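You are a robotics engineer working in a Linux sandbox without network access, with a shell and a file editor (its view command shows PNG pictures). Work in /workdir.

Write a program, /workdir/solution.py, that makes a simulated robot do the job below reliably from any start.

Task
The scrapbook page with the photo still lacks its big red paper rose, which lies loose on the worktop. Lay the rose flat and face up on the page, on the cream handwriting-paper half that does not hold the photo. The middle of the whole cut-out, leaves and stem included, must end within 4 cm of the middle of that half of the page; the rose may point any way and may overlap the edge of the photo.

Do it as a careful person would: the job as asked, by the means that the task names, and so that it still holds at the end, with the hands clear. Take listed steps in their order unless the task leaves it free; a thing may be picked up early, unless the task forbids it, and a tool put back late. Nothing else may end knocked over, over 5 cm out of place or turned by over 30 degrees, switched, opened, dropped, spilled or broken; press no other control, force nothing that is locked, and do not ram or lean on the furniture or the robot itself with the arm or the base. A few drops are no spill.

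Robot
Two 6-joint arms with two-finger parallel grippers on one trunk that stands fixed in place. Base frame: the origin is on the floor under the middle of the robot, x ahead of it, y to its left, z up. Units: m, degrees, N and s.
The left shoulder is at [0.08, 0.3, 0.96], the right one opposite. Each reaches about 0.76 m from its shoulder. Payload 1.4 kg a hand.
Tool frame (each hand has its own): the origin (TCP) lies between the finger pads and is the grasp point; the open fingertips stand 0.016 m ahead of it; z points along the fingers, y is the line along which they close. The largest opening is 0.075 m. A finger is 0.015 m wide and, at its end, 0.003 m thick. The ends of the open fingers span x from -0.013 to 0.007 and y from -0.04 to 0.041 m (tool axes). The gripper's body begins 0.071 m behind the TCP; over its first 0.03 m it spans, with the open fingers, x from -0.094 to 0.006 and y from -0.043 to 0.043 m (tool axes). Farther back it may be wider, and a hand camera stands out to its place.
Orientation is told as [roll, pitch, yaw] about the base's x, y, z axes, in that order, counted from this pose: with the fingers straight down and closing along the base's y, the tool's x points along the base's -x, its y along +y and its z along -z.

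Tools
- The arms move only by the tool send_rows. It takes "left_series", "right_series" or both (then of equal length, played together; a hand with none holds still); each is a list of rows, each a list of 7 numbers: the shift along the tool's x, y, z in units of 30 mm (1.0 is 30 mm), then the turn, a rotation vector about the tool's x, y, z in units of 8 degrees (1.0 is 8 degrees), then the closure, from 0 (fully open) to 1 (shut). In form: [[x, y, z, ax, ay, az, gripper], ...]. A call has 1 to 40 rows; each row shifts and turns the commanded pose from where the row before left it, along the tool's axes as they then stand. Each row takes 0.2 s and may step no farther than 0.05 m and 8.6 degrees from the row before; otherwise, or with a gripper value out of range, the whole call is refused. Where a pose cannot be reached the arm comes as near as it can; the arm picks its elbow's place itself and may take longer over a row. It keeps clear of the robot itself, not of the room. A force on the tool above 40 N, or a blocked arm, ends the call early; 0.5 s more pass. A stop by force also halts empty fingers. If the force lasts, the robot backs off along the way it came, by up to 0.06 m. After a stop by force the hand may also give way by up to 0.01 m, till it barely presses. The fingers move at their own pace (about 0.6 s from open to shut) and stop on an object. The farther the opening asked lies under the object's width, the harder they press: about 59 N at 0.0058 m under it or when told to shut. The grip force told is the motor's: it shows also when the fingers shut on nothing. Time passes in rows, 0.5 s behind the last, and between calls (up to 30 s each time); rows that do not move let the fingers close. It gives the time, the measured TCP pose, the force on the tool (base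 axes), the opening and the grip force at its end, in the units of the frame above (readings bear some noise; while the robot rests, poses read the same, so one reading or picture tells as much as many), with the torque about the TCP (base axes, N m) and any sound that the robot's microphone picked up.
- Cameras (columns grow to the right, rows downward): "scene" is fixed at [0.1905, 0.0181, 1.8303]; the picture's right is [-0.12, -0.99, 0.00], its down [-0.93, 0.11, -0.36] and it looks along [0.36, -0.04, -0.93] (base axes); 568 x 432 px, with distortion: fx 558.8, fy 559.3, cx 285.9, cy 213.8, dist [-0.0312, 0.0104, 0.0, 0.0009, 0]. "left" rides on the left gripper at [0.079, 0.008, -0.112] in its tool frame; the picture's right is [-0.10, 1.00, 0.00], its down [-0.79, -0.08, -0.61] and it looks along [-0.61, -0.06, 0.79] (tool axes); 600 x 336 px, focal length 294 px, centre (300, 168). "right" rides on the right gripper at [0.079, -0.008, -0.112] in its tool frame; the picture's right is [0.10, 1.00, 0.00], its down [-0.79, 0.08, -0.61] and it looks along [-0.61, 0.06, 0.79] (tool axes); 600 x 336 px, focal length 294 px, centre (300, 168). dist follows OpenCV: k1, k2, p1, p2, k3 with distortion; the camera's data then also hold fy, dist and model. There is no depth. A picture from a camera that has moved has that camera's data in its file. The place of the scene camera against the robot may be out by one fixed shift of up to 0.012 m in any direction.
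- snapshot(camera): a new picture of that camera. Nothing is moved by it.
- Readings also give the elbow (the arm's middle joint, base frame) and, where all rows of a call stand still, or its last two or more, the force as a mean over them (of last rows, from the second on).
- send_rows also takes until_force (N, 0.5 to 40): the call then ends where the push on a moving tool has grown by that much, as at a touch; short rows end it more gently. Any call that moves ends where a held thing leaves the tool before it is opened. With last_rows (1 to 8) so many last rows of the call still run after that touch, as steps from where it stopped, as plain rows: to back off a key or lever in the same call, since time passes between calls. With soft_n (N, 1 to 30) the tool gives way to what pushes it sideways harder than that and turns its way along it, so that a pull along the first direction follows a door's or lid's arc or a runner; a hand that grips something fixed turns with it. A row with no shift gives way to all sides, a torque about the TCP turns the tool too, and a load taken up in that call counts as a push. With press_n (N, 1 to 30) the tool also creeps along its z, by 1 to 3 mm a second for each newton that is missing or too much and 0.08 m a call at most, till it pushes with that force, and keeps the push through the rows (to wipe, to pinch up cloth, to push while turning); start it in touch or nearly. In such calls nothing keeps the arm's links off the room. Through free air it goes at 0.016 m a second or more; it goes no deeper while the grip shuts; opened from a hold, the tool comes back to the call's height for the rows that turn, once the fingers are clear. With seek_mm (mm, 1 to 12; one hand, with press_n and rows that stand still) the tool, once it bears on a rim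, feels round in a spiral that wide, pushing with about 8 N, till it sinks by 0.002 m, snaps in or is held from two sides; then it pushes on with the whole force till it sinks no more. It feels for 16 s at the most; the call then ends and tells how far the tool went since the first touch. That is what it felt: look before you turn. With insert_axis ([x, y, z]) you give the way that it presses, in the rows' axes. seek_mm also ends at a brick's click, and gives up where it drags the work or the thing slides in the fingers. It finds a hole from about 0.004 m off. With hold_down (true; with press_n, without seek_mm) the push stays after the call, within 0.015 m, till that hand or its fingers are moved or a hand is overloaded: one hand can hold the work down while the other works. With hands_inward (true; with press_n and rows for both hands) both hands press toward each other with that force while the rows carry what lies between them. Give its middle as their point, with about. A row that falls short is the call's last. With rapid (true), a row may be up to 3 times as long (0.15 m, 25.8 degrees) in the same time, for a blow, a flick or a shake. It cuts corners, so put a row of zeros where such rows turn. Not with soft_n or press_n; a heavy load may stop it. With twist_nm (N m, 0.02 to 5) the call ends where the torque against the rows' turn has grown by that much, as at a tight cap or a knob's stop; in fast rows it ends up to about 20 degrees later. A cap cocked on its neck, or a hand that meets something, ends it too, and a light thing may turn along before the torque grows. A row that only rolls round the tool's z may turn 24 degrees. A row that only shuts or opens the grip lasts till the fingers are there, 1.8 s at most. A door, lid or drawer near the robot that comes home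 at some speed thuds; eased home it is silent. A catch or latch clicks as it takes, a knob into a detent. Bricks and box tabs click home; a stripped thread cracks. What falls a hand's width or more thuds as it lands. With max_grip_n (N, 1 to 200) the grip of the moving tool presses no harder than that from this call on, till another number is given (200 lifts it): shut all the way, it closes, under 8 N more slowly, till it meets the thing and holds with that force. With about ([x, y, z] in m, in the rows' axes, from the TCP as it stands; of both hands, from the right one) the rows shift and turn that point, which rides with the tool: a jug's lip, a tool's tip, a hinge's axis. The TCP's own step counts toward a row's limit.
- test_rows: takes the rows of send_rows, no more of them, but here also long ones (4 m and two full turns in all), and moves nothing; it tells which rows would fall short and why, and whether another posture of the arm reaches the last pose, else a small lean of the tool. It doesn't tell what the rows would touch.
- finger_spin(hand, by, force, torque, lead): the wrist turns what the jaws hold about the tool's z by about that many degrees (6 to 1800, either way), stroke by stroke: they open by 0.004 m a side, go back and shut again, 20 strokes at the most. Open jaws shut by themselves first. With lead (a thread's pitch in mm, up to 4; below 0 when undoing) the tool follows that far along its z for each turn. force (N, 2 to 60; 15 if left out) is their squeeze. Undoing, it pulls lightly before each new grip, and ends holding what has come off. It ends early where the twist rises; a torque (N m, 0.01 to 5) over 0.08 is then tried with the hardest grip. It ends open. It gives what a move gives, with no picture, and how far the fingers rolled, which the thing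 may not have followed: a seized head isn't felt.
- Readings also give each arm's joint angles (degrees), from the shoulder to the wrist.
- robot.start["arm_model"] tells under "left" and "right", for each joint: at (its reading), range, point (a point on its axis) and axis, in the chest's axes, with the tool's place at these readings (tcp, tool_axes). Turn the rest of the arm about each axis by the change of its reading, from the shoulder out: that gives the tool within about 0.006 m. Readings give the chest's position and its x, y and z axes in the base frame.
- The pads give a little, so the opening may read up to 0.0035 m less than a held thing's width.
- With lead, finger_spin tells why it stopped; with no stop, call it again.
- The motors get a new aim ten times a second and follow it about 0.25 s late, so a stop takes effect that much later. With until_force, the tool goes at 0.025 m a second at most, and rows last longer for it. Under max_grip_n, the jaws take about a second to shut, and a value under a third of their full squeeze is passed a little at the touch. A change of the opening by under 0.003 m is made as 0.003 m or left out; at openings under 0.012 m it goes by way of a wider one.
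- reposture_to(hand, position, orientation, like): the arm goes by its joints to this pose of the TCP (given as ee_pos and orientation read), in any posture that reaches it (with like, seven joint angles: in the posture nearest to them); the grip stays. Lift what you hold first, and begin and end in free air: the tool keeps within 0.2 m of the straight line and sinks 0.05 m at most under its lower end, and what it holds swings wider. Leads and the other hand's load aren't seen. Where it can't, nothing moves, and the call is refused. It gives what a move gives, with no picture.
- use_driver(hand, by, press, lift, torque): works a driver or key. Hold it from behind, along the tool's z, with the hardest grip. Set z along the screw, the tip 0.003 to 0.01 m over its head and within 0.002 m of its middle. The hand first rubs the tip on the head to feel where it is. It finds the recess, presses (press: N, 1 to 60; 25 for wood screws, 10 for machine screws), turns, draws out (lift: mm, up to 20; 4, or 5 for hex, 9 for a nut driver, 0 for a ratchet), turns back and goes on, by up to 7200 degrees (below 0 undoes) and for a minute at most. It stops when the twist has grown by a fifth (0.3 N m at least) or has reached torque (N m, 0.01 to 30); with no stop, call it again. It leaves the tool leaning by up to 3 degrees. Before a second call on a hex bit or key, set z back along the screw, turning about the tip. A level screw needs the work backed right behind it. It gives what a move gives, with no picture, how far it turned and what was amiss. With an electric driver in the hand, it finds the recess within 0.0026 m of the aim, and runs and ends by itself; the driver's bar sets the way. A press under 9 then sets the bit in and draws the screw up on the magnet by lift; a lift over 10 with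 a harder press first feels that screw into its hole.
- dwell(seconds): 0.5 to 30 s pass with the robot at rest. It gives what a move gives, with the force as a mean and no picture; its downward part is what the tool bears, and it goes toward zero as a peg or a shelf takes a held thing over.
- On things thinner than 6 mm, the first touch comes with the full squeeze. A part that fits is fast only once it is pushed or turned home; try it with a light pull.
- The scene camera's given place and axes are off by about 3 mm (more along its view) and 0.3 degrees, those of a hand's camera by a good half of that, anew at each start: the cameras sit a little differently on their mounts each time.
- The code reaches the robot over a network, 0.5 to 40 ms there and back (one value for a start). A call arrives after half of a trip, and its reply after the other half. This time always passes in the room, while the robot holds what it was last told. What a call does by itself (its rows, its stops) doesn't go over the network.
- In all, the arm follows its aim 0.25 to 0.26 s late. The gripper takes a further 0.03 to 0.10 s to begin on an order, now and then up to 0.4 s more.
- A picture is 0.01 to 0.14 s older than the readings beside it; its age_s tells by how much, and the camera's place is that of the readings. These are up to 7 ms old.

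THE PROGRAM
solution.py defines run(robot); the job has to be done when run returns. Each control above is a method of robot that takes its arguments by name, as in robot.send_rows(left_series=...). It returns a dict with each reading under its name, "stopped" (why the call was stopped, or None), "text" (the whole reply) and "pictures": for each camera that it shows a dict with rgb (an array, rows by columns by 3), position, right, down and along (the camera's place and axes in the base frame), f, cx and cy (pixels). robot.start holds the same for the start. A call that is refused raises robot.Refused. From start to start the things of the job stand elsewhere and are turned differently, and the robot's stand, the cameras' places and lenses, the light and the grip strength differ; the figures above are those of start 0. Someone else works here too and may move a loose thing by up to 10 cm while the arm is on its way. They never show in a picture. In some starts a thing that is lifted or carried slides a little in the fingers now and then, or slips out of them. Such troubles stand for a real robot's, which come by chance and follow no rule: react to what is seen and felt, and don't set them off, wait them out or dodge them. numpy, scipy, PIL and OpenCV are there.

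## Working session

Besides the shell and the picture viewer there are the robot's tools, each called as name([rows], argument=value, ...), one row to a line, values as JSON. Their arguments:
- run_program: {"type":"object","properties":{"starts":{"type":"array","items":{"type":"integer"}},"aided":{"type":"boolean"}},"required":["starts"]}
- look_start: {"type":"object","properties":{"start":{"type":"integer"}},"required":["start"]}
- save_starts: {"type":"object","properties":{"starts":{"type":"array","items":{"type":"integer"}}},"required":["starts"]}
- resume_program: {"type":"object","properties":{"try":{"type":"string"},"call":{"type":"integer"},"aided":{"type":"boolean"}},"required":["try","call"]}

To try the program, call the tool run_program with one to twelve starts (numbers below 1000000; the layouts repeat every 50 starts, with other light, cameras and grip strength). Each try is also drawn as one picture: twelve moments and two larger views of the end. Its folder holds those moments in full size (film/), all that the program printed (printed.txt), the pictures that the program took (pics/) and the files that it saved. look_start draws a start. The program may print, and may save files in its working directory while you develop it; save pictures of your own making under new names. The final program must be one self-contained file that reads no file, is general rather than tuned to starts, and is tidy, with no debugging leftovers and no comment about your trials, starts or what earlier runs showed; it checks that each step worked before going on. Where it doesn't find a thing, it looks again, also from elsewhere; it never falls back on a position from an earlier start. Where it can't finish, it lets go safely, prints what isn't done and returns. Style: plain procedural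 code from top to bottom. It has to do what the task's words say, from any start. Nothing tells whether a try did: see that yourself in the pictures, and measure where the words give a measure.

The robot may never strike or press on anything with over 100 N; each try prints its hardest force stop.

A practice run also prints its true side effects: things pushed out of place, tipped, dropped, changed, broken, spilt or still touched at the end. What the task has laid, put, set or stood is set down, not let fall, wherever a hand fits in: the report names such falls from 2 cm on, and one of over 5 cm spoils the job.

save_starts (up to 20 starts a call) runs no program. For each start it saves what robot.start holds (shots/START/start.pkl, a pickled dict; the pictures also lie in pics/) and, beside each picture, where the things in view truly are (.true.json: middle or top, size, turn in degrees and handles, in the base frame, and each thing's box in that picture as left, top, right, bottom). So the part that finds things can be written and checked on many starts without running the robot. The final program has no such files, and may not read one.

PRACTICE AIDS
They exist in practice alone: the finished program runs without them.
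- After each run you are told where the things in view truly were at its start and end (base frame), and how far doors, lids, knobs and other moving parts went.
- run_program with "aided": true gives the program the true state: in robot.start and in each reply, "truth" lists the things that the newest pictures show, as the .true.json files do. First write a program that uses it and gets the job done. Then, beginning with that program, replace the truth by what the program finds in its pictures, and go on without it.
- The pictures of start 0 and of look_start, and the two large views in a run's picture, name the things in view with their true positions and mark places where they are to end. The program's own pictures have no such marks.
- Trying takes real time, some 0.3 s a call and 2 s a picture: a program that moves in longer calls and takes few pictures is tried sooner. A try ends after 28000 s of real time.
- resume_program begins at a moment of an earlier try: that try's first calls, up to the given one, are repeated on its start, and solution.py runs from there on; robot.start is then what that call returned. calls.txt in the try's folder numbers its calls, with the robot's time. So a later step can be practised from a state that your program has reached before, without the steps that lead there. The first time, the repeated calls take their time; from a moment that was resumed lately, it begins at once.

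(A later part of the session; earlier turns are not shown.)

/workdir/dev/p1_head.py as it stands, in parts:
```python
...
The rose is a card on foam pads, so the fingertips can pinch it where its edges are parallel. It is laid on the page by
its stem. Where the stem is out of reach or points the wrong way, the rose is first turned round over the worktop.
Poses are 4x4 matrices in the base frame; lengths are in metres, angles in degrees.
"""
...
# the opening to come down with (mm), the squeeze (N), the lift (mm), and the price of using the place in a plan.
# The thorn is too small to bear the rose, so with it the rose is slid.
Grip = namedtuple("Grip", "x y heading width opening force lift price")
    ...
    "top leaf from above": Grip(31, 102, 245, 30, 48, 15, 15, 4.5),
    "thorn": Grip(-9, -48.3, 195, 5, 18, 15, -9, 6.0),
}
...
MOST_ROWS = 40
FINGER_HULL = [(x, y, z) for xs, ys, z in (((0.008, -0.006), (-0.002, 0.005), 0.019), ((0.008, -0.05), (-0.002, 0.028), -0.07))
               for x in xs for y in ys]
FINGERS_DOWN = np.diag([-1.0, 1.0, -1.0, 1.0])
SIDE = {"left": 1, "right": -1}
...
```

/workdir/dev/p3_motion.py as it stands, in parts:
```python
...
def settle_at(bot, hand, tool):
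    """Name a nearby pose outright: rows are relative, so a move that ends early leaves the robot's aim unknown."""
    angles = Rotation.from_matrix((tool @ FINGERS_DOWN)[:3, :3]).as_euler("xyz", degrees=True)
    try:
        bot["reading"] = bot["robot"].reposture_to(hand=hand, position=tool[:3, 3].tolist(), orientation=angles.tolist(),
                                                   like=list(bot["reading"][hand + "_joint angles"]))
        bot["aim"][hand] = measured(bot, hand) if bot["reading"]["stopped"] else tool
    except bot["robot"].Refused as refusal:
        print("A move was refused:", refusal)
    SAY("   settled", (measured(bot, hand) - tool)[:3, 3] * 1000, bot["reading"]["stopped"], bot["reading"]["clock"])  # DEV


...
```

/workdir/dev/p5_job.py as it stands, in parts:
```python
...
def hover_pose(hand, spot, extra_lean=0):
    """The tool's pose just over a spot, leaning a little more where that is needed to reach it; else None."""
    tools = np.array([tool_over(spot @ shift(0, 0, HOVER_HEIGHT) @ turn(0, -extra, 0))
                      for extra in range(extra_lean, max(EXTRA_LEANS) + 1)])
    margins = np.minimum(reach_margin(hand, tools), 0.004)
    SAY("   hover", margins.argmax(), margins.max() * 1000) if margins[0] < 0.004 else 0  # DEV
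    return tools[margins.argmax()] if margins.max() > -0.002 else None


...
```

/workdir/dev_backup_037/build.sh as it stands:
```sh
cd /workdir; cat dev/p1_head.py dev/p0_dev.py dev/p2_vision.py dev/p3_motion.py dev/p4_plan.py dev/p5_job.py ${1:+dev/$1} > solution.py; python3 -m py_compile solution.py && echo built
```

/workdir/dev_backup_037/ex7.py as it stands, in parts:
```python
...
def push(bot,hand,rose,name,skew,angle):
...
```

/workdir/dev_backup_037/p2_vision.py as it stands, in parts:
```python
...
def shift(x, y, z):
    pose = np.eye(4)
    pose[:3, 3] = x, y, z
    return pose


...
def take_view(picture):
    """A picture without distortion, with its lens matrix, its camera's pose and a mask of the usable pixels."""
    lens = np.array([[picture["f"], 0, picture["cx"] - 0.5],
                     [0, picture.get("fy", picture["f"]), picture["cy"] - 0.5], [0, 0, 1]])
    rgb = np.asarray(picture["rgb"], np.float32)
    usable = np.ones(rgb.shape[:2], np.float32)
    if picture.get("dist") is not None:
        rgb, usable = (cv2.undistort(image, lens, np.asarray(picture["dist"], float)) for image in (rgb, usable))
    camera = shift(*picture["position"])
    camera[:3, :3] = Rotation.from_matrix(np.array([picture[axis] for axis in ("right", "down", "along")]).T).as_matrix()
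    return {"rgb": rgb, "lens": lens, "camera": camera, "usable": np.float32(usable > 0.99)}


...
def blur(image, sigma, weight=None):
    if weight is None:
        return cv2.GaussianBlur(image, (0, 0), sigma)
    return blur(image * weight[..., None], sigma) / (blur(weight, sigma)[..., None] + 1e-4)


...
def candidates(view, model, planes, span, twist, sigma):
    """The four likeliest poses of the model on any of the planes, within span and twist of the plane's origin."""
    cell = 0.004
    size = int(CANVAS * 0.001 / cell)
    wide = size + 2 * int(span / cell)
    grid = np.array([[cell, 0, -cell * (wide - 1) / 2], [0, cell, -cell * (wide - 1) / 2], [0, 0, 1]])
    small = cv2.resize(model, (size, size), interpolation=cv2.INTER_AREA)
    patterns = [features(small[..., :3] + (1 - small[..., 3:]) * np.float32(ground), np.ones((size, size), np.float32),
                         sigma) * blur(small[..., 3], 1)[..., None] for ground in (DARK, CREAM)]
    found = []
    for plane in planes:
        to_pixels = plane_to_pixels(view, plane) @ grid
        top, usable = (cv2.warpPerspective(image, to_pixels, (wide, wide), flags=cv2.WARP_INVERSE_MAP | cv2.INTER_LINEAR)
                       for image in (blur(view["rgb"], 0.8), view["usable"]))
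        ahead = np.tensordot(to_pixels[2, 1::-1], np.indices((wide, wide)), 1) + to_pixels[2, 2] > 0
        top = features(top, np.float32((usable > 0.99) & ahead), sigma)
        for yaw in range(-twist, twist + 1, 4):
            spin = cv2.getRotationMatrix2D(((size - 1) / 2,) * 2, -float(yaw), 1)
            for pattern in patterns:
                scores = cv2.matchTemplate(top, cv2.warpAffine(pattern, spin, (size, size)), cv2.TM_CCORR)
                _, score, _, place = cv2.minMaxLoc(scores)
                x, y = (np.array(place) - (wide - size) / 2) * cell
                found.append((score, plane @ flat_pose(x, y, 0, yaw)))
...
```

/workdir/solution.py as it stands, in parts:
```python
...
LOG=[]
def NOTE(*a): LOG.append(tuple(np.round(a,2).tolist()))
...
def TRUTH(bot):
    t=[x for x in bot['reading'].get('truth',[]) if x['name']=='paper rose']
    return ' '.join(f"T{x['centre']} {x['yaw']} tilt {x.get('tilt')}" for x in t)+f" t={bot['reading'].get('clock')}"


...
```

```bash
cd /workdir && sed -i 's/"thorn": Grip(-9, -48.3, 195,/"thorn": Grip(-9, -48.3, 201,/' dev/p1_head.py && python3 - <<'EOF'
def sub(path, old, new):
    s=open(path).read(); assert s.count(old)==1, (path, old, s.count(old)); open(path,'w').write(s.replace(old,new))
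sub('dev/p1_head.py','''FINGER_HULL = [(x, y, z) for xs, ys, z in (((0.008, -0.006), (-0.002, 0.005), 0.019), ((0.008, -0.05), (-0.002, 0.028), -0.07))
               for x in xs for y in ys]
''','''FINGER_HULL = [*itertools.product((0.008, -0.006), (-0.002, 0.005), [0.019]),
               *itertools.product((0.008, -0.05), (-0.002, 0.028), [-0.07])]
''')
sub('dev/p1_head.py','''its stem. Where the stem is out of reach or points the wrong way, the rose is first turned round over the worktop.
Poses are''','''its stem. Where the stem is out of reach or points the wrong way, the rose is first turned round over the worktop: by
another grip or, if none is within reach, by a push. After each move the program looks again and plans anew.
Poses are''')
sub('dev/p1_head.py','''# The thorn is too small to bear the rose, so with it the rose is slid.''','''# The thorn is too small to bear the rose, so there the fingertips stay on the worktop and slide it.''')
sub('dev/p2_vision.py','''    camera = shift(*picture["position"])
    camera[:3, :3] = Rotation.from_matrix(np.array([picture[axis] for axis in ("right", "down", "along")]).T).as_matrix()
''','''    axes = np.array([picture["right"], picture["down"], picture["along"]]).T
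    camera = shift(*picture["position"])
    camera[:3, :3] = Rotation.from_matrix(axes).as_matrix()
''')
sub('dev/p2_vision.py','''        top, usable = (cv2.warpPerspective(image, to_pixels, (wide, wide), flags=cv2.WARP_INVERSE_MAP | cv2.INTER_LINEAR)
                       for image in (blur(view["rgb"], 0.8), view["usable"]))
''','''        top, usable = (cv2.warpPerspective(image, to_pixels, (wide, wide), flags=backward)
                       for image in (blur(view["rgb"], 0.8), view["usable"]))
''')
sub('dev/p2_vision.py','''    found = []
    for plane in planes:''','''    backward = cv2.WARP_INVERSE_MAP | cv2.INTER_LINEAR
    found = []
    for plane in planes:''')
sub('dev/p3_motion.py','''        bot["reading"] = bot["robot"].reposture_to(hand=hand, position=tool[:3, 3].tolist(), orientation=angles.tolist(),
                                                   like=list(bot["reading"][hand + "_joint angles"]))
''','''        bot["reading"] = bot["robot"].reposture_to(hand=hand, position=tool[:3, 3].tolist(),
                                                   orientation=angles.tolist(),
                                                   like=list(bot["reading"][hand + "_joint angles"]))
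''')
sub('dev/p5_job.py','''"""The tool's pose just over a spot, leaning a little more where that is needed to reach it; else None."""''','''"""The tool's pose just over a spot, with that much extra lean or more if the reach needs it; else None."""''')
EOF
cat > dev/final.sh <<'EOF'
cd /workdir; cat dev/p1_head.py dev/p2_vision.py dev/p3_motion.py dev/p4_plan.py dev/p5_job.py | grep -v '# DEV$' > solution.py; python3 -m py_compile solution.py && echo final built; awk 'length>120{print FILENAME": "FNR" too long"}' solution.py; grep -nE 'SAY|LOG|NOTE|TRUTH|truth|open\(' solution.py
EOF
sh dev/final.sh; python3 -m pyflakes solution.py 2>/dev/null; python3 - <<'EOF'
import re
s=open('/workdir/solution.py').read()
names=set(re.findall(r'^def (\w+)',s,re.M))|set(re.findall(r'\b[A-Z][A-Z_]{2,}\b',s))
print([n for n in names if len(re.findall(r'\b'+n+r'\b',s))<2])
EOF
sed -n '1,90p' solution.py; sed -n '/^# -* planning/,$p' solution.py
```

```text
final built
['run', 'TM_CCORR', 'RGBA', 'WARP_INVERSE_MAP']
"""Lay the paper rose on the free half of the scrapbook page.

The rose is a card on foam pads, so the fingertips can pinch it where its edges are parallel. It is laid on the page by
its stem. Where the stem is out of reach or points the wrong way, the rose is first turned round over the worktop: by
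another grip or, if none is within reach, by a push. After each move the program looks again and plans anew.
Poses are 4x4 matrices in the base frame; lengths are in metres, angles in degrees.
"""
import itertools
from collections import Counter, namedtuple

import cv2
import numpy as np
from scipy.spatial.transform import Rotation

WORKTOP = 0.90      # nominal height; the hand camera and the fingertips find the true one before each grip
CARD = 0.004        # height of the rose's face over what it lies on

# The rose's shape in mm, about the middle of the cut-out, with the bloom toward +y.
ROSE_OUTLINE = """
    35,129 39,121 46,115 49,106 46,96 39,87 35,80 46,77 50,79 59,79 67,73 70,65 80,67 89,65 95,60 87,53 79,46 82,42
    78,31 57,22 48,13 42,15 41,8 17,4 14,-11 13,-26 6,-36 2,-33 7,-22 8,-11 3,-1 -1,-3 -5,-10 -1,-22 -4,-29 -8,-27
    -8,-20 -10,-15 -18,-35 -23,-44 -24,-51 -16,-45 -8,-44 -6,-48 -13,-51 -23,-59 -28,-70 -23,-75 -20,-87 -30,-87
    -29,-103 -25,-127 -29,-130 -32,-128 -37,-106 -39,-91 -44,-83 -46,-92 -55,-100 -60,-100 -66,-110 -76,-98 -80,-86
    -77,-75 -69,-69 -61,-67 -71,-63 -80,-65 -85,-70 -95,-68 -89,-58 -71,-43 -69,-51 -70,-59 -59,-62 -61,-51 -57,-40
    -40,-30 -39,-42 -40,-54 -52,-66 -46,-70 -35,-68 -33,-55 -31,-40 -37,-22 -49,-22 -59,-24 -61,-32 -72,-38 -76,-26
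    -76,-14 -68,-4 -51,0 -50,-3 -53,-8 -44,-11 -49,-2 -56,7 -67,4 -77,7 -83,17 -81,29 -72,40 -59,45 -47,45 -39,41
    -39,38 -25,47 -23,41 -16,52 -16,65 -11,76 1,73 5,77 14,82 13,94 16,108 24,118 32,124"""
ROSE_HOLES = ("-25,28 -21,19 -31,14 -39,4 -40,-6 -44,5 -32,17", "-20,0 -17,-6 -27,-10 -33,-15 -33,-13",
              "-29,-23 -19,-19 -27,-34")
ROSE_WHITES = ("64,43 79,45 82,42 78,31 57,23 64,36", "56,58 68,65 72,64 61,59", "-55,11 -47,18 -44,4 -40,-8 -43,-10",
               "-14,12 -4,12 -10,4 -11,-4 -15,-6")
ROSE_BLOOM = """15,81 35,78 47,74 53,66 55,54 63,44 64,36 57,25 47,14 41,18 40,9 16,5 1,13 -13,13 -25,34 -15,52 -1,64
    3,74"""
DARK, CREAM, RED, LEAF, GREY = (40, 38, 36), (232, 220, 196), (215, 55, 80), (128, 110, 86), (160, 158, 156)
CANVAS = 360        # a model is a square RGBA picture of that many mm, one pixel each
CANVAS_TO_PLANE = np.array([[0.001, 0, -0.0005 * (CANVAS - 1)], [0, 0.001, -0.0005 * (CANVAS - 1)], [0, 0, 1]])
LIKE_ENOUGH, SURELY_LIKE = 0.42, 0.60

# Places with parallel edges to hold the rose by: x and y (mm), the way the fingers point, the card's width there and
# the opening to come down with (mm), the squeeze (N), the lift (mm), and the price of using the place in a plan.
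# The thorn is too small to bear the rose, so there the fingertips stay on the worktop and slide it.
Grip = namedtuple("Grip", "x y heading width opening force lift price")
GRIPS = {
    "stem": Grip(-31.2, -115, 100.5, 7, 28, 20, 22, 1.0),
    "stem from above": Grip(-31.7, -112, 280.5, 7, 26, 20, 15, 1.5),
    "left leaves": Grip(-67.5, -76, 38, 53, 70, 15, 15, 2.0),
    "left leaves from the stem": Grip(-67.5, -76, 218, 53, 70, 15, 15, 2.5),
    "top leaf": Grip(31, 102, 230, 30, 46, 15, 15, 2.0),
    "top leaf from the right": Grip(33, 104, 216, 30, 46, 15, 15, 4.5),
    "top leaf from above": Grip(31, 102, 245, 30, 48, 15, 15, 4.5),
    "thorn": Grip(-9, -48.3, 201, 5, 18, 15, -9, 6.0),
}
Plan = namedtuple("Plan", "hand grip extra_lean target onto_page")
RETRY_SHIFTS = (0, 0.0025, -0.0025)     # along the fingers, for repeated tries at one grip

# Where no grip is within reach, a fingertip pushes at the straight side of the round leaf. The rose then swings about
# a point PUSH_RADIUS to the left of the push, and its top leaf comes round toward the arm.
Push = namedtuple("Push", "hand roll lean length")
PUSH_PLACE, PUSH_HEADING, PUSH_RADIUS = (-0.06, 0.045), 271, 0.127
PUSH_PRICE, PUSH_OPENING = 8, 0.012
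PUSH_LEANS = {44: 0, 50: 1, 55: 2}      # of the fingers from the vertical, and the price of each
RUN_UP = 0.02       # the fingertip comes down that far short of the leaf

MIDDLE = np.array([-0.003, 0.004, 0])   # between the middle of the rose's outline and that of its area
PAGE_SIZE = 0.304
FREE_HALF = np.array([-PAGE_SIZE / 4, 0, 0])    # middle of the half without the photo, in the page's frame
CLOSE_ENOUGH = 0.03
CARRY_HEIGHT, HOVER_HEIGHT = 0.022, 0.016
TOUCH = 0.007       # aimed that far into the worktop, the soft arm rests its fingertips on it with a few newtons
MOST_MOVES = 15
# Where to look from, in this order: the camera and, for a hand's camera, its place to the left of the robot's middle.
LOOKOUTS = (("scene", None), ("scene", None), ("right", -0.3), ("left", 0.1), ("right", -0.12), ("right", -0.42),
            ("left", 0.25))

# The robot.
LEAN = 40           # of the fingers from the vertical: gives reach, and keeps the hand camera off the worktop
EXTRA_LEANS = {0: 0, 5: 0.6, 10: 5.0}   # more lean for the end of the reach, and its price in a plan
FINGERTIP = np.array([0.007, 0, 0.0167])
FULL_OPENING = 0.075
MOST_ROWS = 40
FINGER_HULL = [*itertools.product((0.008, -0.006), (-0.002, 0.005), [0.019]),
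               *itertools.product((0.008, -0.05), (-0.002, 0.028), [-0.07])]
FINGERS_DOWN = np.diag([-1.0, 1.0, -1.0, 1.0])
SIDE = {"left": 1, "right": -1}
SHOULDER = {hand: np.array([0.06, 0.3 * side, 0.96]) for hand, side in SIDE.items()}
UPPER_ARM, FOREARM, WRIST_LINK = 0.264, 0.2523, 0.0737
WRIST_IN_TOOL = np.array([-0.0415, 0, -0.167, 1])


# ---------------------------------------------------------------- poses
# ---------------------------------------------------------------- planning

def goal_of(page):
    return page @ shift(*FREE_HALF)


def strain(hand, spots, extra_lean):
    """The price of holding the rose at each of these spots: it rises steeply toward the end of the reach."""
    margin = reach_margin(hand, spots @ tool_over(shift(0, 0, CARRY_HEIGHT) @ turn(0, -extra_lean, 0)))
    return np.where(margin > -0.025, 3 * np.exp(-margin / 0.012), np.inf)


def ways_to_take(rose, tries):
    """Each hand, grip and extra lean, with its price anywhere and its strain where the rose lies.

    A grip gets dearer with each try, so that one that doesn't help gives way to another.
    """
    ways = list(itertools.product(SIDE, GRIPS, EXTRA_LEANS))
    prices = [GRIPS[name].price + EXTRA_LEANS[extra_lean] + tries[hand, name] for hand, name, extra_lean in ways]
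    strains = [strain(hand, rose @ grip_spot(name), extra_lean) * (1 + tries[hand, name])
               for hand, name, extra_lean in ways]
    return ways, np.array(prices)[:, None], np.array(strains)[:, None]


def plan_push(rose, tries):
    """The push that makes a rose at the end of the reach easiest to take; None if no push is worth its price."""
    _, prices, strains = ways_to_take(rose, tries)
    best, best_price = None, np.min(prices + strains)
    for hand, roll, lean in itertools.product(SIDE, (90, -90), PUSH_LEANS):
        for length in np.arange(-RUN_UP, 0.19, 0.01):
            price = PUSH_PRICE * (1 + tries[hand, "push"]) + PUSH_LEANS[lean] + length / 0.035
            margin = reach_margin(hand, push_spot(hand, rose, length) @ pushing_tool(roll, lean))
            if margin < 0.005 or price > best_price:
                break
            _, prices, strains = ways_to_take(swung(rose, length), tries)
            price += np.min(prices + strains)
            if length > RUN_UP and price < best_price:
                best, best_price = Push(hand, roll, lean, length), price
    return best


def plan_move(rose, page, tries):
    """The first of the cheapest series of moves that ends with the rose on the goal; None if there is none.

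    The rose may be put down on the bare worktop beside the page, or, held by its stem, on or short of the goal. The
    fingers stay behind the line of the page's near edge, where the worktop is sure to be.
    """
    goal = goal_of(page)[:3, 3]
    toward = (SHOULDER["right"] - goal) * [1, 1, 0]
    places = [(goal + short * toward / np.linalg.norm(toward), (short / 0.01) ** 2 if short < 0.02 else np.inf, True)
              for short in (0, 0.008, 0.016, 0.04, 0.07)]
    places += [((page @ shift(x, y, 0))[:3, 3], np.inf, False)
               for x in (0.31, 0.35, 0.39) for y in (-0.09, -0.06, -0.03, 0, 0.04)]
    yaws = np.arange(0, 360, 5)
    targets = np.array([flat_pose(*place[:2], place[2] + CARD, yaw) @ shift(*-MIDDLE)
                        for place, _, _ in places for yaw in yaws])
    to_finish = np.repeat([price for _, price, _ in places], len(yaws))
    on_page = np.repeat([flag for _, _, flag in places], len(yaws))

    ways, prices, first_strains = ways_to_take(rose, tries)
    strains = np.empty((len(ways), len(targets)))
    for way, (hand, name, extra_lean) in enumerate(ways):
        spots = targets @ grip_spot(name)
        barred = (on_page & (name != "stem")) | (spots[:, 0, 3] < page[0, 3] - PAGE_SIZE / 2)
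        strains[way] = np.where(barred, np.inf, strain(hand, spots, extra_lean))
    for _ in range(3):
        onward = np.min(strains + to_finish, axis=1, keepdims=True)
        to_finish = np.minimum(to_finish, np.min(strains + prices + onward, axis=0))
    totals = first_strains + prices + strains + to_finish
    way, choice = np.unravel_index(totals.argmin(), totals.shape)
    return Plan(*ways[way], targets[choice], on_page[choice]) if np.isfinite(totals.min()) else None


# ---------------------------------------------------------------- looking

def park(bot, hand, far=False):
    """Lift the hand straight up and take it out of the scene camera's way."""
    aim = bot["aim"][hand]
    move(bot, hand, shift(0, 0, max(0, WORKTOP + 0.07 - aim[2, 3])) @ aim, 0.02)
    x, y, heading = (0.2, 0.66, 70) if far else (0.36, 0.52, 30)
    tool = tool_over(flat_pose(x, y * SIDE[hand], WORKTOP + 0.1, heading * SIDE[hand]))
    move(bot, hand, tool, 0.04)
    settle_at(bot, hand, tool)


def view_from_over_worktop(bot, hand, y):
    """A hand camera's view down on the worktop, taken that far to the left of the robot's middle."""
    spot = flat_pose(0.45, y, WORKTOP + 0.15, 0)
    move(bot, hand, tool_over(spot @ turn(0, LEAN - 20, 0)), 0.04)
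    view = look(bot, hand)
    park(bot, hand)
    return view


def hide_rose(view, rose):
    outline = corners(ROSE_OUTLINE) / 1000 @ np.eye(2, 3)
    cv2.fillPoly(view["usable"], [np.int32(pixels_of(view, rose, outline))], 0)


def survey(bot):
    """The poses of the rose and the page, each None if no camera finds it."""
    found = {"rose": None, "page": None}
    for attempt, (camera, y) in enumerate(LOOKOUTS):
        if attempt == 1:
            for hand in SIDE:
                park(bot, hand, far=True)
        view = look(bot, camera) if camera == "scene" else view_from_over_worktop(bot, camera, y)
        for name, height in (("rose", WORKTOP + CARD), ("page", WORKTOP)):
            if found[name] is None:
                pose = (find_from_above(view, bot[name], height) if camera == "scene"
                        else find_from_hand(view, bot[name], shift(0.56, y, height), 0.2, 180))
                if pose is not None:
                    found[name] = flat_pose(pose[0, 3], pose[1, 3], height, yaw_of(pose))
                    if name == "rose":
                        hide_rose(view, pose)
        if all(pose is not None for pose in found.values()):
            break
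    return found["rose"], found["page"]


# ---------------------------------------------------------------- handling the rose

def offset(bot, hand, spot):
    """Where the fingertips are, in the frame of a spot."""
    return (np.linalg.inv(spot) @ spot_of(measured(bot, hand)))[:3, 3]


def hover_pose(hand, spot, extra_lean=0):
    """The tool's pose just over a spot, with that much extra lean or more if the reach needs it; else None."""
    tools = np.array([tool_over(spot @ shift(0, 0, HOVER_HEIGHT) @ turn(0, -extra, 0))
                      for extra in range(extra_lean, max(EXTRA_LEANS) + 1)])
    margins = np.minimum(reach_margin(hand, tools), 0.004)
    return tools[margins.argmax()] if margins.max() > -0.002 else None


def approach(bot, hand, rose, place, extra_lean):
    """Come down to just over a place on the rose, following the rose till it lies still. Gives its pose, or None."""
    behind = max(0, -np.linalg.inv(place)[0, 3])
    high_view = shift(-behind - 0.03, 0, 0.06)
    low_view = shift(*max(0, behind - 0.05) * np.array([-1, 0, 0.2]))
    low = False
    for _ in range(8):
        tool = hover_pose(hand, rose @ place @ low_view) if low else tool_over(rose @ place @ high_view)
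        if tool is None:
            return None
        move(bot, hand, tool, 0.015 if low else 0.035)
        seen = find_from_hand(look(bot, hand), bot["rose"], rose)
        if seen is None and not low:
            return None
        change = np.inf if seen is None else np.linalg.norm(((seen - rose) @ place)[:3, 3])
        if low and change < 0.006:
            tool = hover_pose(hand, seen @ place, extra_lean)
            return seen if tool is not None and move(bot, hand, tool, 0.015) else None
        rose, low = rose if seen is None else seen, change < 0.035
    return None


def lower(bot, hand, spot, leeway):
    """Lower the fingertips onto a spot in small steps, till they sink no more. Gives their height over it.

    A stall more than leeway above the spot may be the joints' friction, so it has to last longer to count.
    """
    heights = [np.inf, np.inf]
    for _ in range(30):
        x, y, z = offset(bot, hand, spot)
        lag = z - (np.linalg.inv(spot) @ spot_of(bot["aim"][hand]))[2, 3]
        if z < -2 * leeway or (heights[-2] - z < 0.0018 and lag > (TOUCH if z < leeway else 2.3 * TOUCH)):
            break
        heights.append(z)
        step = spot[:3, :3] @ [-x / 2, -y / 2, -0.004 if z > 0.008 else -0.0025]
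        if not move(bot, hand, shift(*step) @ bot["aim"][hand]):
            break
    return offset(bot, hand, spot)[2]


def holds(bot, hand, name):
    """Whether the fingers are shut on something as wide as the card is at this grip."""
    width = 1000 * bot["reading"][hand + "_width"]
    return bot["closure"][hand] == 1 and max(2, GRIPS[name].width - 6) < width < GRIPS[name].width + 4


def take_hold(bot, plan, rose, tries):
    """Pinch the rose at the planned grip. Gives its pose as the hand's camera sees it, or None if it isn't held."""
    hand, name = plan.hand, plan.grip
    bot["closure"][hand] = 1 - GRIPS[name].opening / 1000 / FULL_OPENING
    place = grip_spot(name) @ shift(RETRY_SHIFTS[tries % len(RETRY_SHIFTS)], 0, 0)
    rose = approach(bot, hand, rose, place, plan.extra_lean)
    if rose is None or lower(bot, hand, rose @ place, 0.0015) > CARD:
        return None
    shut = set_opening(bot, hand, 0, max_grip_n=GRIPS[name].force)
    return rose if shut and holds(bot, hand, name) else None


def slanted(hand, spot, slant):
    """A level spot as the arm's readings have it: they are off by a slant that turns with the arm's bearing."""
    return turned_about(spot[:3, 3], turn(*turn(0, 0, bearing(hand, spot))[:3, :3] @ slant)) @ spot


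def bring(bot, plan, rose):
    """Lift the held rose and carry it to just over the target. Gives whether it is still held there."""
    hand, name, target = plan.hand, plan.grip, plan.target
    tips = spot_of(measured(bot, hand))
    level, place = flat_pose(*tips[:3, 3], yaw_of(tips)), grip_spot(name)
    slant = rotation_vector(turn(0, 0, -bearing(hand, level)) @ rose @ turn(0, 0, bearing(hand, level) - yaw_of(rose)))
    against_droop = -1.5 * np.sign(np.linalg.inv(place)[0, 3]) if GRIPS[name].lift > 0 else 0
    lift = shift(0, 0, GRIPS[name].lift / 1000) @ turn(0, against_droop, 0)
    lift = lift @ np.linalg.inv(slanted(hand, level, slant)) @ tips
    if not move(bot, hand, tool_over(slanted(hand, level, slant) @ lift), 0.008) or not holds(bot, hand, name):
        return False

    start = level @ np.linalg.inv(place)
    way, swing = (target - start)[:3, 3] * [1, 1, 0], yaw_of(target @ place) - yaw_of(level)
    parts = np.linspace(0, 1, int(max(np.linalg.norm(way) / 0.015, abs(swing) / 3.5)) + 3)[1:]
    spots = [shift(*way * (1 - (1 - part) ** 1.5)) @ start @ turn(0, 0, swing * part) @ place for part in parts]
    if not follow(bot, hand, [tool_over(slanted(hand, spot, slant) @ lift) for spot in spots]):
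        return False

    if plan.onto_page and holds(bot, hand, name):
        height = WORKTOP + CARD + offset(bot, hand, spots[-1])[2]
        seen = find_from_above(look(bot, "scene"), bot["rose"], height, target)
        if seen is not None:
            x, y, _, _ = (target - seen) @ [*MIDDLE, 1]
            move(bot, hand, shift(x, y, 0) @ bot["aim"][hand], 0.012)
    return holds(bot, hand, name)


def let_go(bot, hand, name):
    """Set down what is held, ease off so that the opening fingers drag nothing, and take the hand away."""
    if holds(bot, hand, name):
        tips = spot_of(measured(bot, hand))
        lower(bot, hand, flat_pose(*tips[:2, 3], WORKTOP, yaw_of(tips)), 0.005)
        pressed = (spot_of(measured(bot, hand)) - spot_of(bot["aim"][hand]))[2, 3]
        move(bot, hand, shift(0, 0, pressed + 0.001) @ bot["aim"][hand])
    if bot["closure"][hand] == 1:
        set_opening(bot, hand, GRIPS[name].opening / 1000, max_grip_n=200)
    park(bot, hand)


def push_round(bot, push, rose):
    """Swing the rose round on the worktop with one fingertip. Gives whether the whole push was made."""
    hand, tool = push.hand, pushing_tool(push.roll, push.lean)
    bot["closure"][hand] = 1 - PUSH_OPENING / FULL_OPENING
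    rose = approach(bot, hand, rose, np.linalg.inv(rose) @ push_spot(hand, rose, -0.035), 0)
    if rose is None:
        return False
    start = push_spot(hand, rose, -RUN_UP)
    way_down = [shift(0, 0, 0.03) @ bot["aim"][hand]] + [start @ shift(0, 0, z) @ tool for z in (0.045, HOVER_HEIGHT)]
    if not all(move(bot, hand, pose, 0.02) for pose in way_down):
        return False
    if lower(bot, hand, start @ shift(*spot_of(tool)[:3, 3]), 0.005) > 2 * CARD:
        return False
    pressed = np.linalg.inv(start) @ bot["aim"][hand]
    there, back = np.arange(-RUN_UP, push.length, 0.005), push.length - RUN_UP * np.array([0, 0, 0, 0.5, 1, 1.5])
    return follow(bot, hand, [push_spot(hand, rose, length) @ pressed for length in (*there, *back)])


# ---------------------------------------------------------------- the job

def run(robot):
    bot = {"robot": robot, "reading": robot.start, "closure": dict.fromkeys(SIDE, 0.0),
           "rose": rose_model(), "page": page_model()}
    bot["aim"] = {hand: measured(bot, hand) for hand in SIDE}
    for hand in SIDE:
        park(bot, hand)

    tries = Counter()
    for moves in range(MOST_MOVES + 1):
        rose, page = survey(bot)
        if rose is None or page is None:
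            print("Not done: no camera finds the", "rose." if rose is None else "page.")
            return
        miss = gap(rose @ shift(*MIDDLE), goal_of(page))
        if miss < CLOSE_ENOUGH:
            print(f"Done: the rose lies {1000 * miss:.0f} mm from the middle of the page's free half.")
            return
        push, plan = plan_push(rose, tries), plan_move(rose, page, tries)
        if (push is None and plan is None) or moves == MOST_MOVES:
            print(f"Not done: the rose is {1000 * miss:.0f} mm from its place, and no hand gets it there.")
            return

        if push is not None:
            if not push_round(bot, push, rose):
                print(f"The {push.hand} hand couldn't push the rose round; looking again.")
            park(bot, push.hand)
            tries[push.hand, "push"] += 1
            continue

        rose = take_hold(bot, plan, rose, tries[plan.hand, plan.grip])
        if rose is None or not bring(bot, plan, rose):
            print(f"The {plan.hand} hand missed or lost the rose ({plan.grip}); looking again.")
        let_go(bot, plan.hand, plan.grip)
        tries[plan.hand, plan.grip] += 1
```

run_program(starts=[51,53,81,87,72,55])

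```text
start 51: the program ran to its end; ended at 93 s after 75 calls; force stops 0; side effects: none; picture: runs/050_start51/film.png
truly, at the start (base frame, m): paper rose middle [0.566, -0.35, 0.903], turned 95.0 degrees; scrapbook page middle [0.57, 0.05, 0.9], turned -90.0 degrees; park photo middle [0.522, 0.008, 0.901], turned -90.0 degrees; foam square middle [0.708, 0.269, 0.901], turned -90.0 degrees; foam square middle [0.708, 0.257, 0.901], turned -90.0 degrees; foam square liner middle [0.72, 0.3, 0.9], turned -90.0 degrees; foam square middle [0.72, 0.257, 0.901], turned -90.0 degrees; foam square middle [0.72, 0.244, 0.901], turned -90.0 degrees; top middle drawer unit drawer middle [0.627, 0.05, 0.779], slid to 0.0 (shut 0.0, open 0.475); top right drawer unit drawer middle [0.627, -0.55, 0.779], slid to 0.0 (shut 0.0, open 0.475); foam square middle [0.732, 0.257, 0.901], turned -90.0 degrees; foam square middle [0.732, 0.244, 0.901], turned -90.0 degrees; foam square middle [0.745, 0.257, 0.901], turned -90.0 degrees; foam square middle [0.745, 0.244, 0.901], turned -90.0 degrees
truly, at the end (base frame, m): paper rose middle [0.571, 0.121, 0.903], turned -49.0 degrees; scrapbook page middle [0.569, 0.051, 0.9], turned -90.0 degrees; top right drawer unit drawer middle [0.627, -0.55, 0.779], slid to 0.0 (shut 0.0, open 0.475); top left drawer unit drawer middle [0.627, 0.65, 0.779], slid to 0.0 (shut 0.0, open 0.475); foam square liner middle [0.72, 0.3, 0.9], turned -90.0 degrees; foam square middle [0.708, 0.269, 0.901], turned -90.0 degrees
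truly, parts that move: top middle drawer unit drawer slides from 0 (shut) to 475 (open) mm: 0 at the start, 0 to 0 on the way, 0 at the end; top right drawer unit drawer slides from 0 (shut) to 475 (open) mm: 0 at the start, 0 to 0 on the way, 0 at the end; top left drawer unit drawer slides from 0 (shut) to 475 (open) mm: 0 at the start, 0 to 0 on the way, 0 at the end; second right drawer unit drawer slides from 0 (shut) to 475 (open) mm: 0 at the start, 0 to 0 on the way, 0 at the end; second middle drawer unit drawer slides from 0 (shut) to 475 (open) mm: 0 at the start, 0 to 0 on the way, 0 at the end
Done: the rose lies 2 mm from the middle of the page's free half.

start 53: the program ran to its end; ended at 91 s after 74 calls; force stops 0; side effects: none; picture: runs/050_start53/film.png
truly, at the start (base frame, m): paper rose middle [0.5, -0.385, 0.903], turned 81.0 degrees; scrapbook page middle [0.57, 0.05, 0.9], turned -90.0 degrees; park photo middle [0.522, 0.008, 0.901], turned -90.0 degrees; top right drawer unit drawer middle [0.627, -0.55, 0.779], slid to 0.0 (shut 0.0, open 0.475); foam square middle [0.683, 0.319, 0.901], turned -90.0 degrees; foam square middle [0.683, 0.331, 0.901], turned -90.0 degrees; foam square middle [0.683, 0.343, 0.901], turned -90.0 degrees; foam square middle [0.683, 0.356, 0.901], turned -90.0 degrees; foam square middle [0.695, 0.306, 0.901], turned -90.0 degrees; foam square middle [0.695, 0.294, 0.901], turned -90.0 degrees; foam square middle [0.695, 0.319, 0.901], turned -90.0 degrees; foam square middle [0.695, 0.281, 0.901], turned -90.0 degrees; foam square middle [0.695, 0.331, 0.901], turned -90.0 degrees; foam square middle [0.695, 0.343, 0.901], turned -90.0 degrees; foam square middle [0.695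, 0.356, 0.901], turned -90.0 degrees; foam square middle [0.708, 0.306, 0.901], turned -90.0 degrees
truly, at the end (base frame, m): paper rose middle [0.565, 0.128, 0.904], turned -142.0 degrees; scrapbook page middle [0.57, 0.05, 0.9], turned -90.0 degrees; top right drawer unit drawer middle [0.627, -0.55, 0.779], slid to 0.0 (shut 0.0, open 0.475); foam square middle [0.683, 0.356, 0.901], turned -90.0 degrees; top left drawer unit drawer middle [0.627, 0.65, 0.779], slid to 0.0 (shut 0.0, open 0.475); foam square middle [0.683, 0.343, 0.901], turned -90.0 degrees; foam square middle [0.695, 0.356, 0.901], turned -90.0 degrees; foam square middle [0.683, 0.331, 0.901], turned -90.0 degrees; foam square middle [0.695, 0.343, 0.901], turned -90.0 degrees; foam square middle [0.683, 0.319, 0.901], turned -90.0 degrees; foam square middle [0.695, 0.331, 0.901], turned -90.0 degrees; foam square middle [0.708, 0.356, 0.901], turned -90.0 degrees; foam square middle [0.708, 0.343, 0.901], turned -90.0 degrees; foam square middle [0.695, 0.319, 0.901], turned -90.0 degrees; foam square middle [0.708, 0.331, 0.901], turned -90.0 degrees; foam square middle [0.72, 0.356, 0.901], turned -90.0 degrees
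truly, parts that move: top right drawer unit drawer slides from 0 (shut) to 475 (open) mm: 0 at the start, 0 to 0 on the way, 0 at the end; top left drawer unit drawer slides from 0 (shut) to 475 (open) mm: 0 at the start, 0 to 0 on the way, 0 at the end; second right drawer unit drawer slides from 0 (shut) to 475 (open) mm: 0 at the start, 0 to 0 on the way, 0 at the end; top middle drawer unit drawer slides from 0 (shut) to 475 (open) mm: 0 at the start, 0 to 0 on the way, 0 at the end; second middle drawer unit drawer slides from 0 (shut) to 475 (open) mm: 0 at the start, 0 to 0 on the way, 0 at the end
Done: the rose lies 2 mm from the middle of the page's free half.

start 81: the program ran to its end; ended at 122 s after 107 calls; force stops 0; side effects: none; picture: runs/050_start81/film.png
truly, at the start (base frame, m): paper rose middle [0.634, -0.413, 0.903], turned 24.0 degrees; scrapbook page middle [0.62, 0.0, 0.9], turned -90.0 degrees; foam square middle [0.733, 0.293, 0.901], turned -90.0 degrees; foam square middle [0.733, 0.306, 0.901], turned -90.0 degrees; foam square middle [0.733, 0.281, 0.901], turned -90.0 degrees; foam square middle [0.733, 0.269, 0.901], turned -90.0 degrees; foam square middle [0.745, 0.293, 0.901], turned -90.0 degrees; foam square middle [0.745, 0.306, 0.901], turned -90.0 degrees; foam square middle [0.745, 0.281, 0.901], turned -90.0 degrees; foam square middle [0.745, 0.269, 0.901], turned -90.0 degrees; foam square middle [0.745, 0.256, 0.901], turned -90.0 degrees; foam square middle [0.745, 0.244, 0.901], turned -90.0 degrees; foam square middle [0.745, 0.231, 0.901], turned -90.0 degrees; foam square middle [0.758, 0.293, 0.901], turned -90.0 degrees; foam square middle [0.758, 0.306, 0.901], turned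 -90.0 degrees; foam square middle [0.758, 0.281, 0.901], turned -90.0 degrees
truly, at the end (base frame, m): paper rose middle [0.615, 0.073, 0.903], turned -57.0 degrees; scrapbook page middle [0.62, 0.0, 0.9], turned -90.0 degrees; top left drawer unit drawer middle [0.677, 0.6, 0.779], slid to 0.0 (shut 0.0, open 0.475); top right drawer unit drawer middle [0.677, -0.6, 0.779], slid to 0.0 (shut 0.0, open 0.475); foam square middle [0.733, 0.306, 0.901], turned -90.0 degrees; foam square middle [0.733, 0.293, 0.901], turned -90.0 degrees
truly, parts that move: top left drawer unit drawer slides from 0 (shut) to 475 (open) mm: 0 at the start, 0 to 0 on the way, 0 at the end; top right drawer unit drawer slides from 0 (shut) to 475 (open) mm: 0 at the start, 0 to 0 on the way, 0 at the end; second right drawer unit drawer slides from 0 (shut) to 475 (open) mm: 0 at the start, 0 to 0 on the way, 0 at the end; third right drawer unit drawer slides from 0 (shut) to 475 (open) mm: 0 at the start, 0 to 0 on the way, 0 at the end; top middle drawer unit drawer slides from 0 (shut) to 475 (open) mm: 0 at the start, 0 to 0 on the way, 0 at the end; second middle drawer unit drawer slides from 0 (shut) to 475 (open) mm: 0 at the start, 0 to 0 on the way, 0 at the end
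Done: the rose lies 5 mm from the middle of the page's free half.

start 87: the program ran to its end; ended at 118 s after 102 calls; force stops 0; side effects: none; picture: runs/050_start87/film.png
truly, at the start (base frame, m): paper rose middle [0.618, -0.366, 0.903], turned 37.0 degrees; scrapbook page middle [0.62, 0.05, 0.9], turned -90.0 degrees; foam square middle [0.733, 0.319, 0.901], turned -90.0 degrees; park photo middle [0.572, 0.008, 0.901], turned -90.0 degrees; foam square middle [0.733, 0.331, 0.901], turned -90.0 degrees; foam square middle [0.733, 0.343, 0.901], turned -90.0 degrees; foam square middle [0.733, 0.356, 0.901], turned -90.0 degrees; foam square middle [0.745, 0.294, 0.901], turned -90.0 degrees; foam square middle [0.745, 0.306, 0.901], turned -90.0 degrees; foam square middle [0.745, 0.281, 0.901], turned -90.0 degrees; foam square middle [0.745, 0.319, 0.901], turned -90.0 degrees; foam square middle [0.745, 0.331, 0.901], turned -90.0 degrees; foam square middle [0.745, 0.343, 0.901], turned -90.0 degrees; foam square middle [0.745, 0.356, 0.901], turned -90.0 degrees; foam square middle [0.758, 0.294, 0.901], turned -90.0 degrees; foam square middle [0.758, 0.306, 0.901], turned -90.0 degrees
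truly, at the end (base frame, m): paper rose middle [0.616, 0.121, 0.903], turned -48.0 degrees; scrapbook page middle [0.62, 0.05, 0.9], turned -90.0 degrees; top right drawer unit drawer middle [0.677, -0.55, 0.779], slid to 0.0 (shut 0.0, open 0.475); top left drawer unit drawer middle [0.677, 0.65, 0.779], slid to 0.0 (shut 0.0, open 0.475); foam square middle [0.733, 0.356, 0.901], turned -90.0 degrees; foam square middle [0.733, 0.343, 0.901], turned -90.0 degrees; foam square middle [0.733, 0.331, 0.901], turned -90.0 degrees; foam square middle [0.745, 0.356, 0.901], turned -90.0 degrees; foam square middle [0.733, 0.319, 0.901], turned -90.0 degrees; foam square middle [0.745, 0.343, 0.901], turned -90.0 degrees; foam square middle [0.745, 0.331, 0.901], turned -90.0 degrees; foam square middle [0.758, 0.356, 0.901], turned -90.0 degrees
truly, parts that move: top right drawer unit drawer slides from 0 (shut) to 475 (open) mm: 0 at the start, 0 to 0 on the way, 0 at the end; top left drawer unit drawer slides from 0 (shut) to 475 (open) mm: 0 at the start, 0 to 0 on the way, 0 at the end; second right drawer unit drawer slides from 0 (shut) to 475 (open) mm: 0 at the start, 0 to 0 on the way, 0 at the end; third right drawer unit drawer slides from 0 (shut) to 475 (open) mm: 0 at the start, 0 to 0 on the way, 0 at the end; top middle drawer unit drawer slides from 0 (shut) to 475 (open) mm: 0 at the start, 0 to 0 on the way, 0 at the end; second middle drawer unit drawer slides from 0 (shut) to 475 (open) mm: 0 at the start, 0 to 0 on the way, 0 at the end
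Done: the rose lies 4 mm from the middle of the page's free half.

start 72: the program ran to its end; ended at 90 s after 74 calls; force stops 0; side effects: none; picture: runs/050_start72/film.png
truly, at the start (base frame, m): paper rose middle [0.58, -0.26, 0.903], turned 52.0 degrees; scrapbook page middle [0.57, 0.1, 0.9], turned -90.0 degrees; park photo middle [0.522, 0.058, 0.901], turned -90.0 degrees; top middle drawer unit drawer middle [0.627, 0.1, 0.779], slid to 0.0 (shut 0.0, open 0.475); top right drawer unit drawer middle [0.627, -0.5, 0.779], slid to 0.0 (shut 0.0, open 0.475)
truly, at the end (base frame, m): paper rose middle [0.57, 0.169, 0.903], turned -46.0 degrees; scrapbook page middle [0.571, 0.099, 0.9], turned -90.0 degrees; top right drawer unit drawer middle [0.627, -0.5, 0.779], slid to 0.0 (shut 0.0, open 0.475); top left drawer unit drawer middle [0.627, 0.7, 0.779], slid to 0.0 (shut 0.0, open 0.475)
truly, parts that move: top middle drawer unit drawer slides from 0 (shut) to 475 (open) mm: 0 at the start, 0 to 0 on the way, 0 at the end; top right drawer unit drawer slides from 0 (shut) to 475 (open) mm: 0 at the start, 0 to 0 on the way, 0 at the end; top left drawer unit drawer slides from 0 (shut) to 475 (open) mm: 0 at the start, 0 to 0 on the way, 0 at the end; second right drawer unit drawer slides from 0 (shut) to 475 (open) mm: 0 at the start, 0 to 0 on the way, 0 at the end; third right drawer unit drawer slides from 0 (shut) to 475 (open) mm: 0 at the start, 0 to 0 on the way, 0 at the end; second middle drawer unit drawer slides from 0 (shut) to 475 (open) mm: 0 at the start, 0 to 0 on the way, 0 at the end
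Done: the rose lies 0 mm from the middle of the page's free half.

start 55: the program ran to its end; ended at 136 s after 110 calls; force stops 0; side effects: none; picture: runs/050_start55/film.png
truly, at the start (base frame, m): paper rose middle [0.564, -0.319, 0.903], turned 33.0 degrees; scrapbook page middle [0.57, 0.05, 0.9], turned -90.0 degrees; park photo middle [0.522, 0.008, 0.901], turned -90.0 degrees; foam square middle [0.683, 0.319, 0.901], turned -90.0 degrees; foam square middle [0.683, 0.331, 0.901], turned -90.0 degrees; foam square middle [0.683, 0.343, 0.901], turned -90.0 degrees; foam square middle [0.695, 0.306, 0.901], turned -90.0 degrees; foam square middle [0.695, 0.294, 0.901], turned -90.0 degrees; foam square middle [0.695, 0.319, 0.901], turned -90.0 degrees; foam square middle [0.695, 0.281, 0.901], turned -90.0 degrees; foam square middle [0.695, 0.331, 0.901], turned -90.0 degrees; foam square middle [0.695, 0.343, 0.901], turned -90.0 degrees; foam square middle [0.708, 0.306, 0.901], turned -90.0 degrees; foam square middle [0.708, 0.294, 0.901], turned -90.0 degrees; foam square middle [0.708, 0.319, 0.901], turned -90.0 degrees; foam square middle [0.708, 0.281, 0.901], turned -90.0 degrees
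truly, at the end (base frame, m): paper rose middle [0.568, 0.125, 0.903], turned -57.0 degrees; scrapbook page middle [0.57, 0.05, 0.9], turned -90.0 degrees; top right drawer unit drawer middle [0.627, -0.55, 0.779], slid to 0.0 (shut 0.0, open 0.475); top left drawer unit drawer middle [0.627, 0.65, 0.779], slid to 0.0 (shut 0.0, open 0.475); foam square middle [0.683, 0.343, 0.901], turned -90.0 degrees; foam square middle [0.683, 0.331, 0.901], turned -90.0 degrees; foam square middle [0.695, 0.343, 0.901], turned -90.0 degrees; foam square middle [0.683, 0.319, 0.901], turned -90.0 degrees; foam square middle [0.695, 0.331, 0.901], turned -90.0 degrees; foam square middle [0.708, 0.356, 0.901], turned -90.0 degrees; foam square middle [0.708, 0.343, 0.901], turned -90.0 degrees; foam square middle [0.695, 0.319, 0.901], turned -90.0 degrees; foam square middle [0.708, 0.331, 0.901], turned -90.0 degrees; foam square middle [0.72, 0.356, 0.901], turned -90.0 degrees; foam square middle [0.695, 0.306, 0.901], turned -90.0 degrees; foam square middle [0.72, 0.343, 0.901], turned -90.0 degrees
truly, parts that move: top left drawer unit drawer slides from 0 (shut) to 475 (open) mm: 0 at the start, 0 to 0 on the way, 0 at the end; top right drawer unit drawer slides from 0 (shut) to 475 (open) mm: 0 at the start, 0 to 0 on the way, 0 at the end; second right drawer unit drawer slides from 0 (shut) to 475 (open) mm: 0 at the start, 0 to 0 on the way, 0 at the end; top middle drawer unit drawer slides from 0 (shut) to 475 (open) mm: 0 at the start, 0 to 0 on the way, 0 at the end
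A move ended early: out of reach
A move ended early: out of reach
The right hand missed or lost the rose (stem); looking again.
Done: the rose lies 4 mm from the middle of the page's free half.
```

View /workdir/runs/050_start55/film.png

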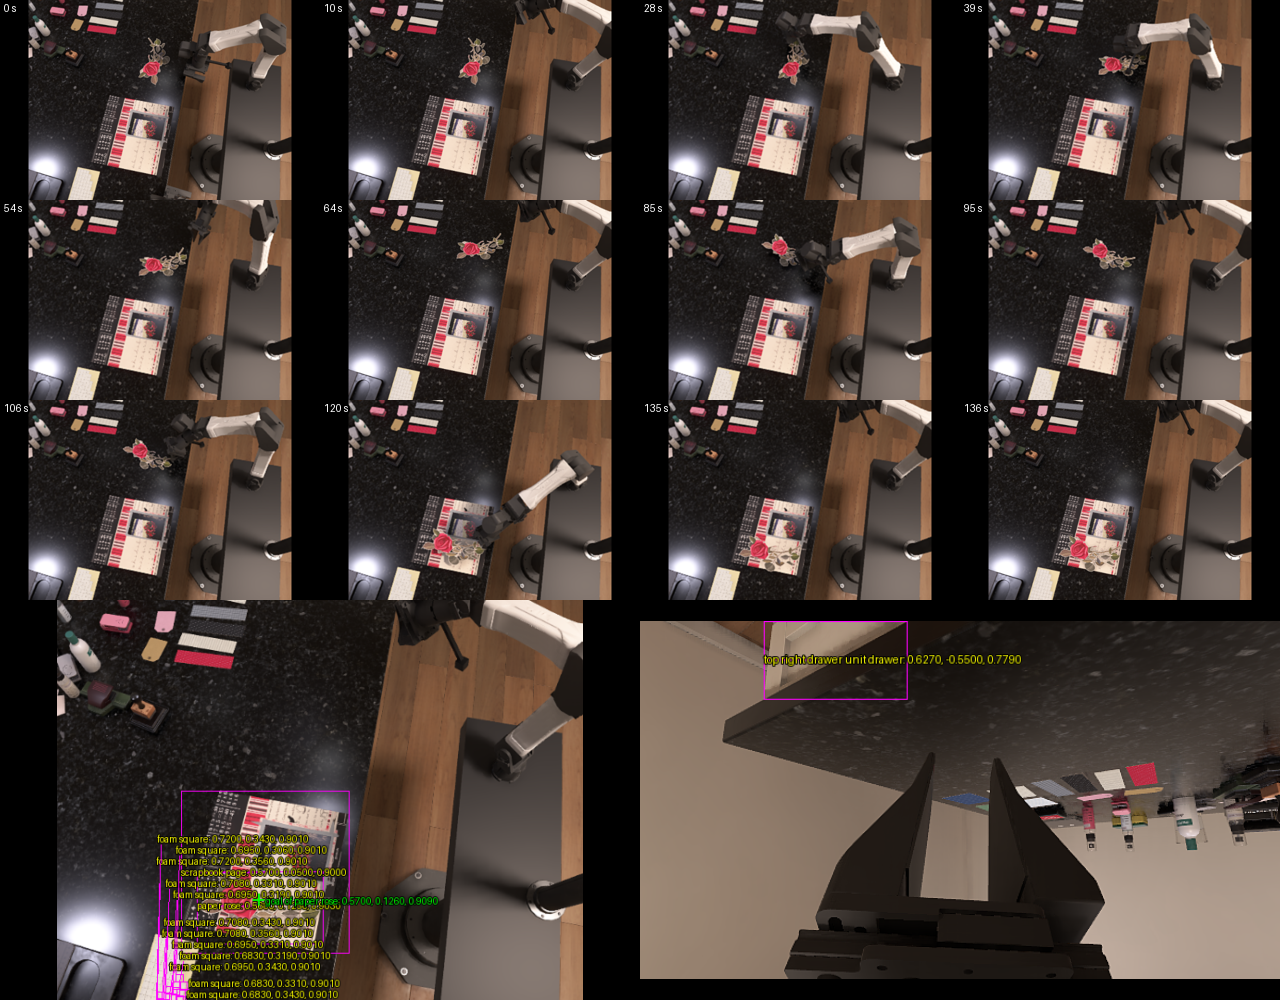

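```bash
cd /workdir && awk '{printf "%s:%s:%s ", $1,$2,substr($4,1,4)}' runs/050_start55/calls.txt; ls runs/050_start55/pics | grep png | tr '\n' ' '
```

```text
1:1.7:send 2:4.0:send 3:4.8:repo 4:6.3:send 5:8.8:send 6:9.5:repo 7:9.5:snap 8:13.9:send 9:13.9:snap 10:16.4:send 11:16.4:snap 12:17.6:send 13:17.7:snap 14:19.6:send 15:20.3:send 16:21.0:send 17:21.8:send 18:22.5:send 19:23.2:send 20:24.0:send 21:24.7:send 22:25.5:send 23:27.8:send 24:29.1:send 25:33.7:send 26:34.4:send 27:35.2:send 28:35.9:send 29:36.6:send 30:37.4:send 31:38.1:send 32:38.9:send 33:39.6:send 34:40.4:send 35:41.1:send 36:42.4:send 37:43.8:send 38:46.9:send 39:47.7:repo 40:47.7:snap 41:53.8:send 42:53.9:snap 43:56.2:send 44:56.2:snap 45:58.2:send 46:58.2:snap 47:59.5:send 48:63.7:send 49:64.4:repo 50:64.4:snap 51:68.8:send 52:68.8:snap 53:70.8:send 54:70.9:snap 55:72.1:send 56:72.9:send 57:73.6:send 58:74.3:send 59:75.1:send 60:75.8:send 61:76.6:send 62:77.3:send 63:79.8:send 64:81.0:send 65:84.5:send 66:85.3:send 67:86.0:send 68:86.8:send 69:87.5:send 70:88.2:send 71:89.0:send 72:89.7:send 73:90.5:send 74:91.8:send 75:92.9:send 76:94.9:send 77:95.6:repo 78:95.6:snap 79:100.7:send 80:100.7:snap 81:102.8:send 82:102.8:snap 83:104.0:send 84:104.8:send 85:105.5:send 86:106.3:send 87:107.0:send 88:107.7:send 89:108.5:send 90:109.2:send 91:111.8:send 92:113.1:send 93:120.1:send 94:120.1:snap 95:121.5:send 96:122.2:send 97:122.9:send 98:123.7:send 99:124.4:send 100:125.2:send 101:125.9:send 102:126.7:send 103:127.4:send 104:128.1:send 105:128.9:send 106:130.2:send 107:131.3:send 108:135.1:send 109:135.8:repo 110:135.9:snap 000_left.png 000_right.png 000_scene.png 008_scene.png 010_right.png 013_right.png 015_right.png 047_scene.png 050_right.png 052_right.png 054_right.png 059_scene.png 061_right.png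 064_right.png 092_scene.png 095_right.png 097_right.png 112_scene.png 130_scene.png 
```

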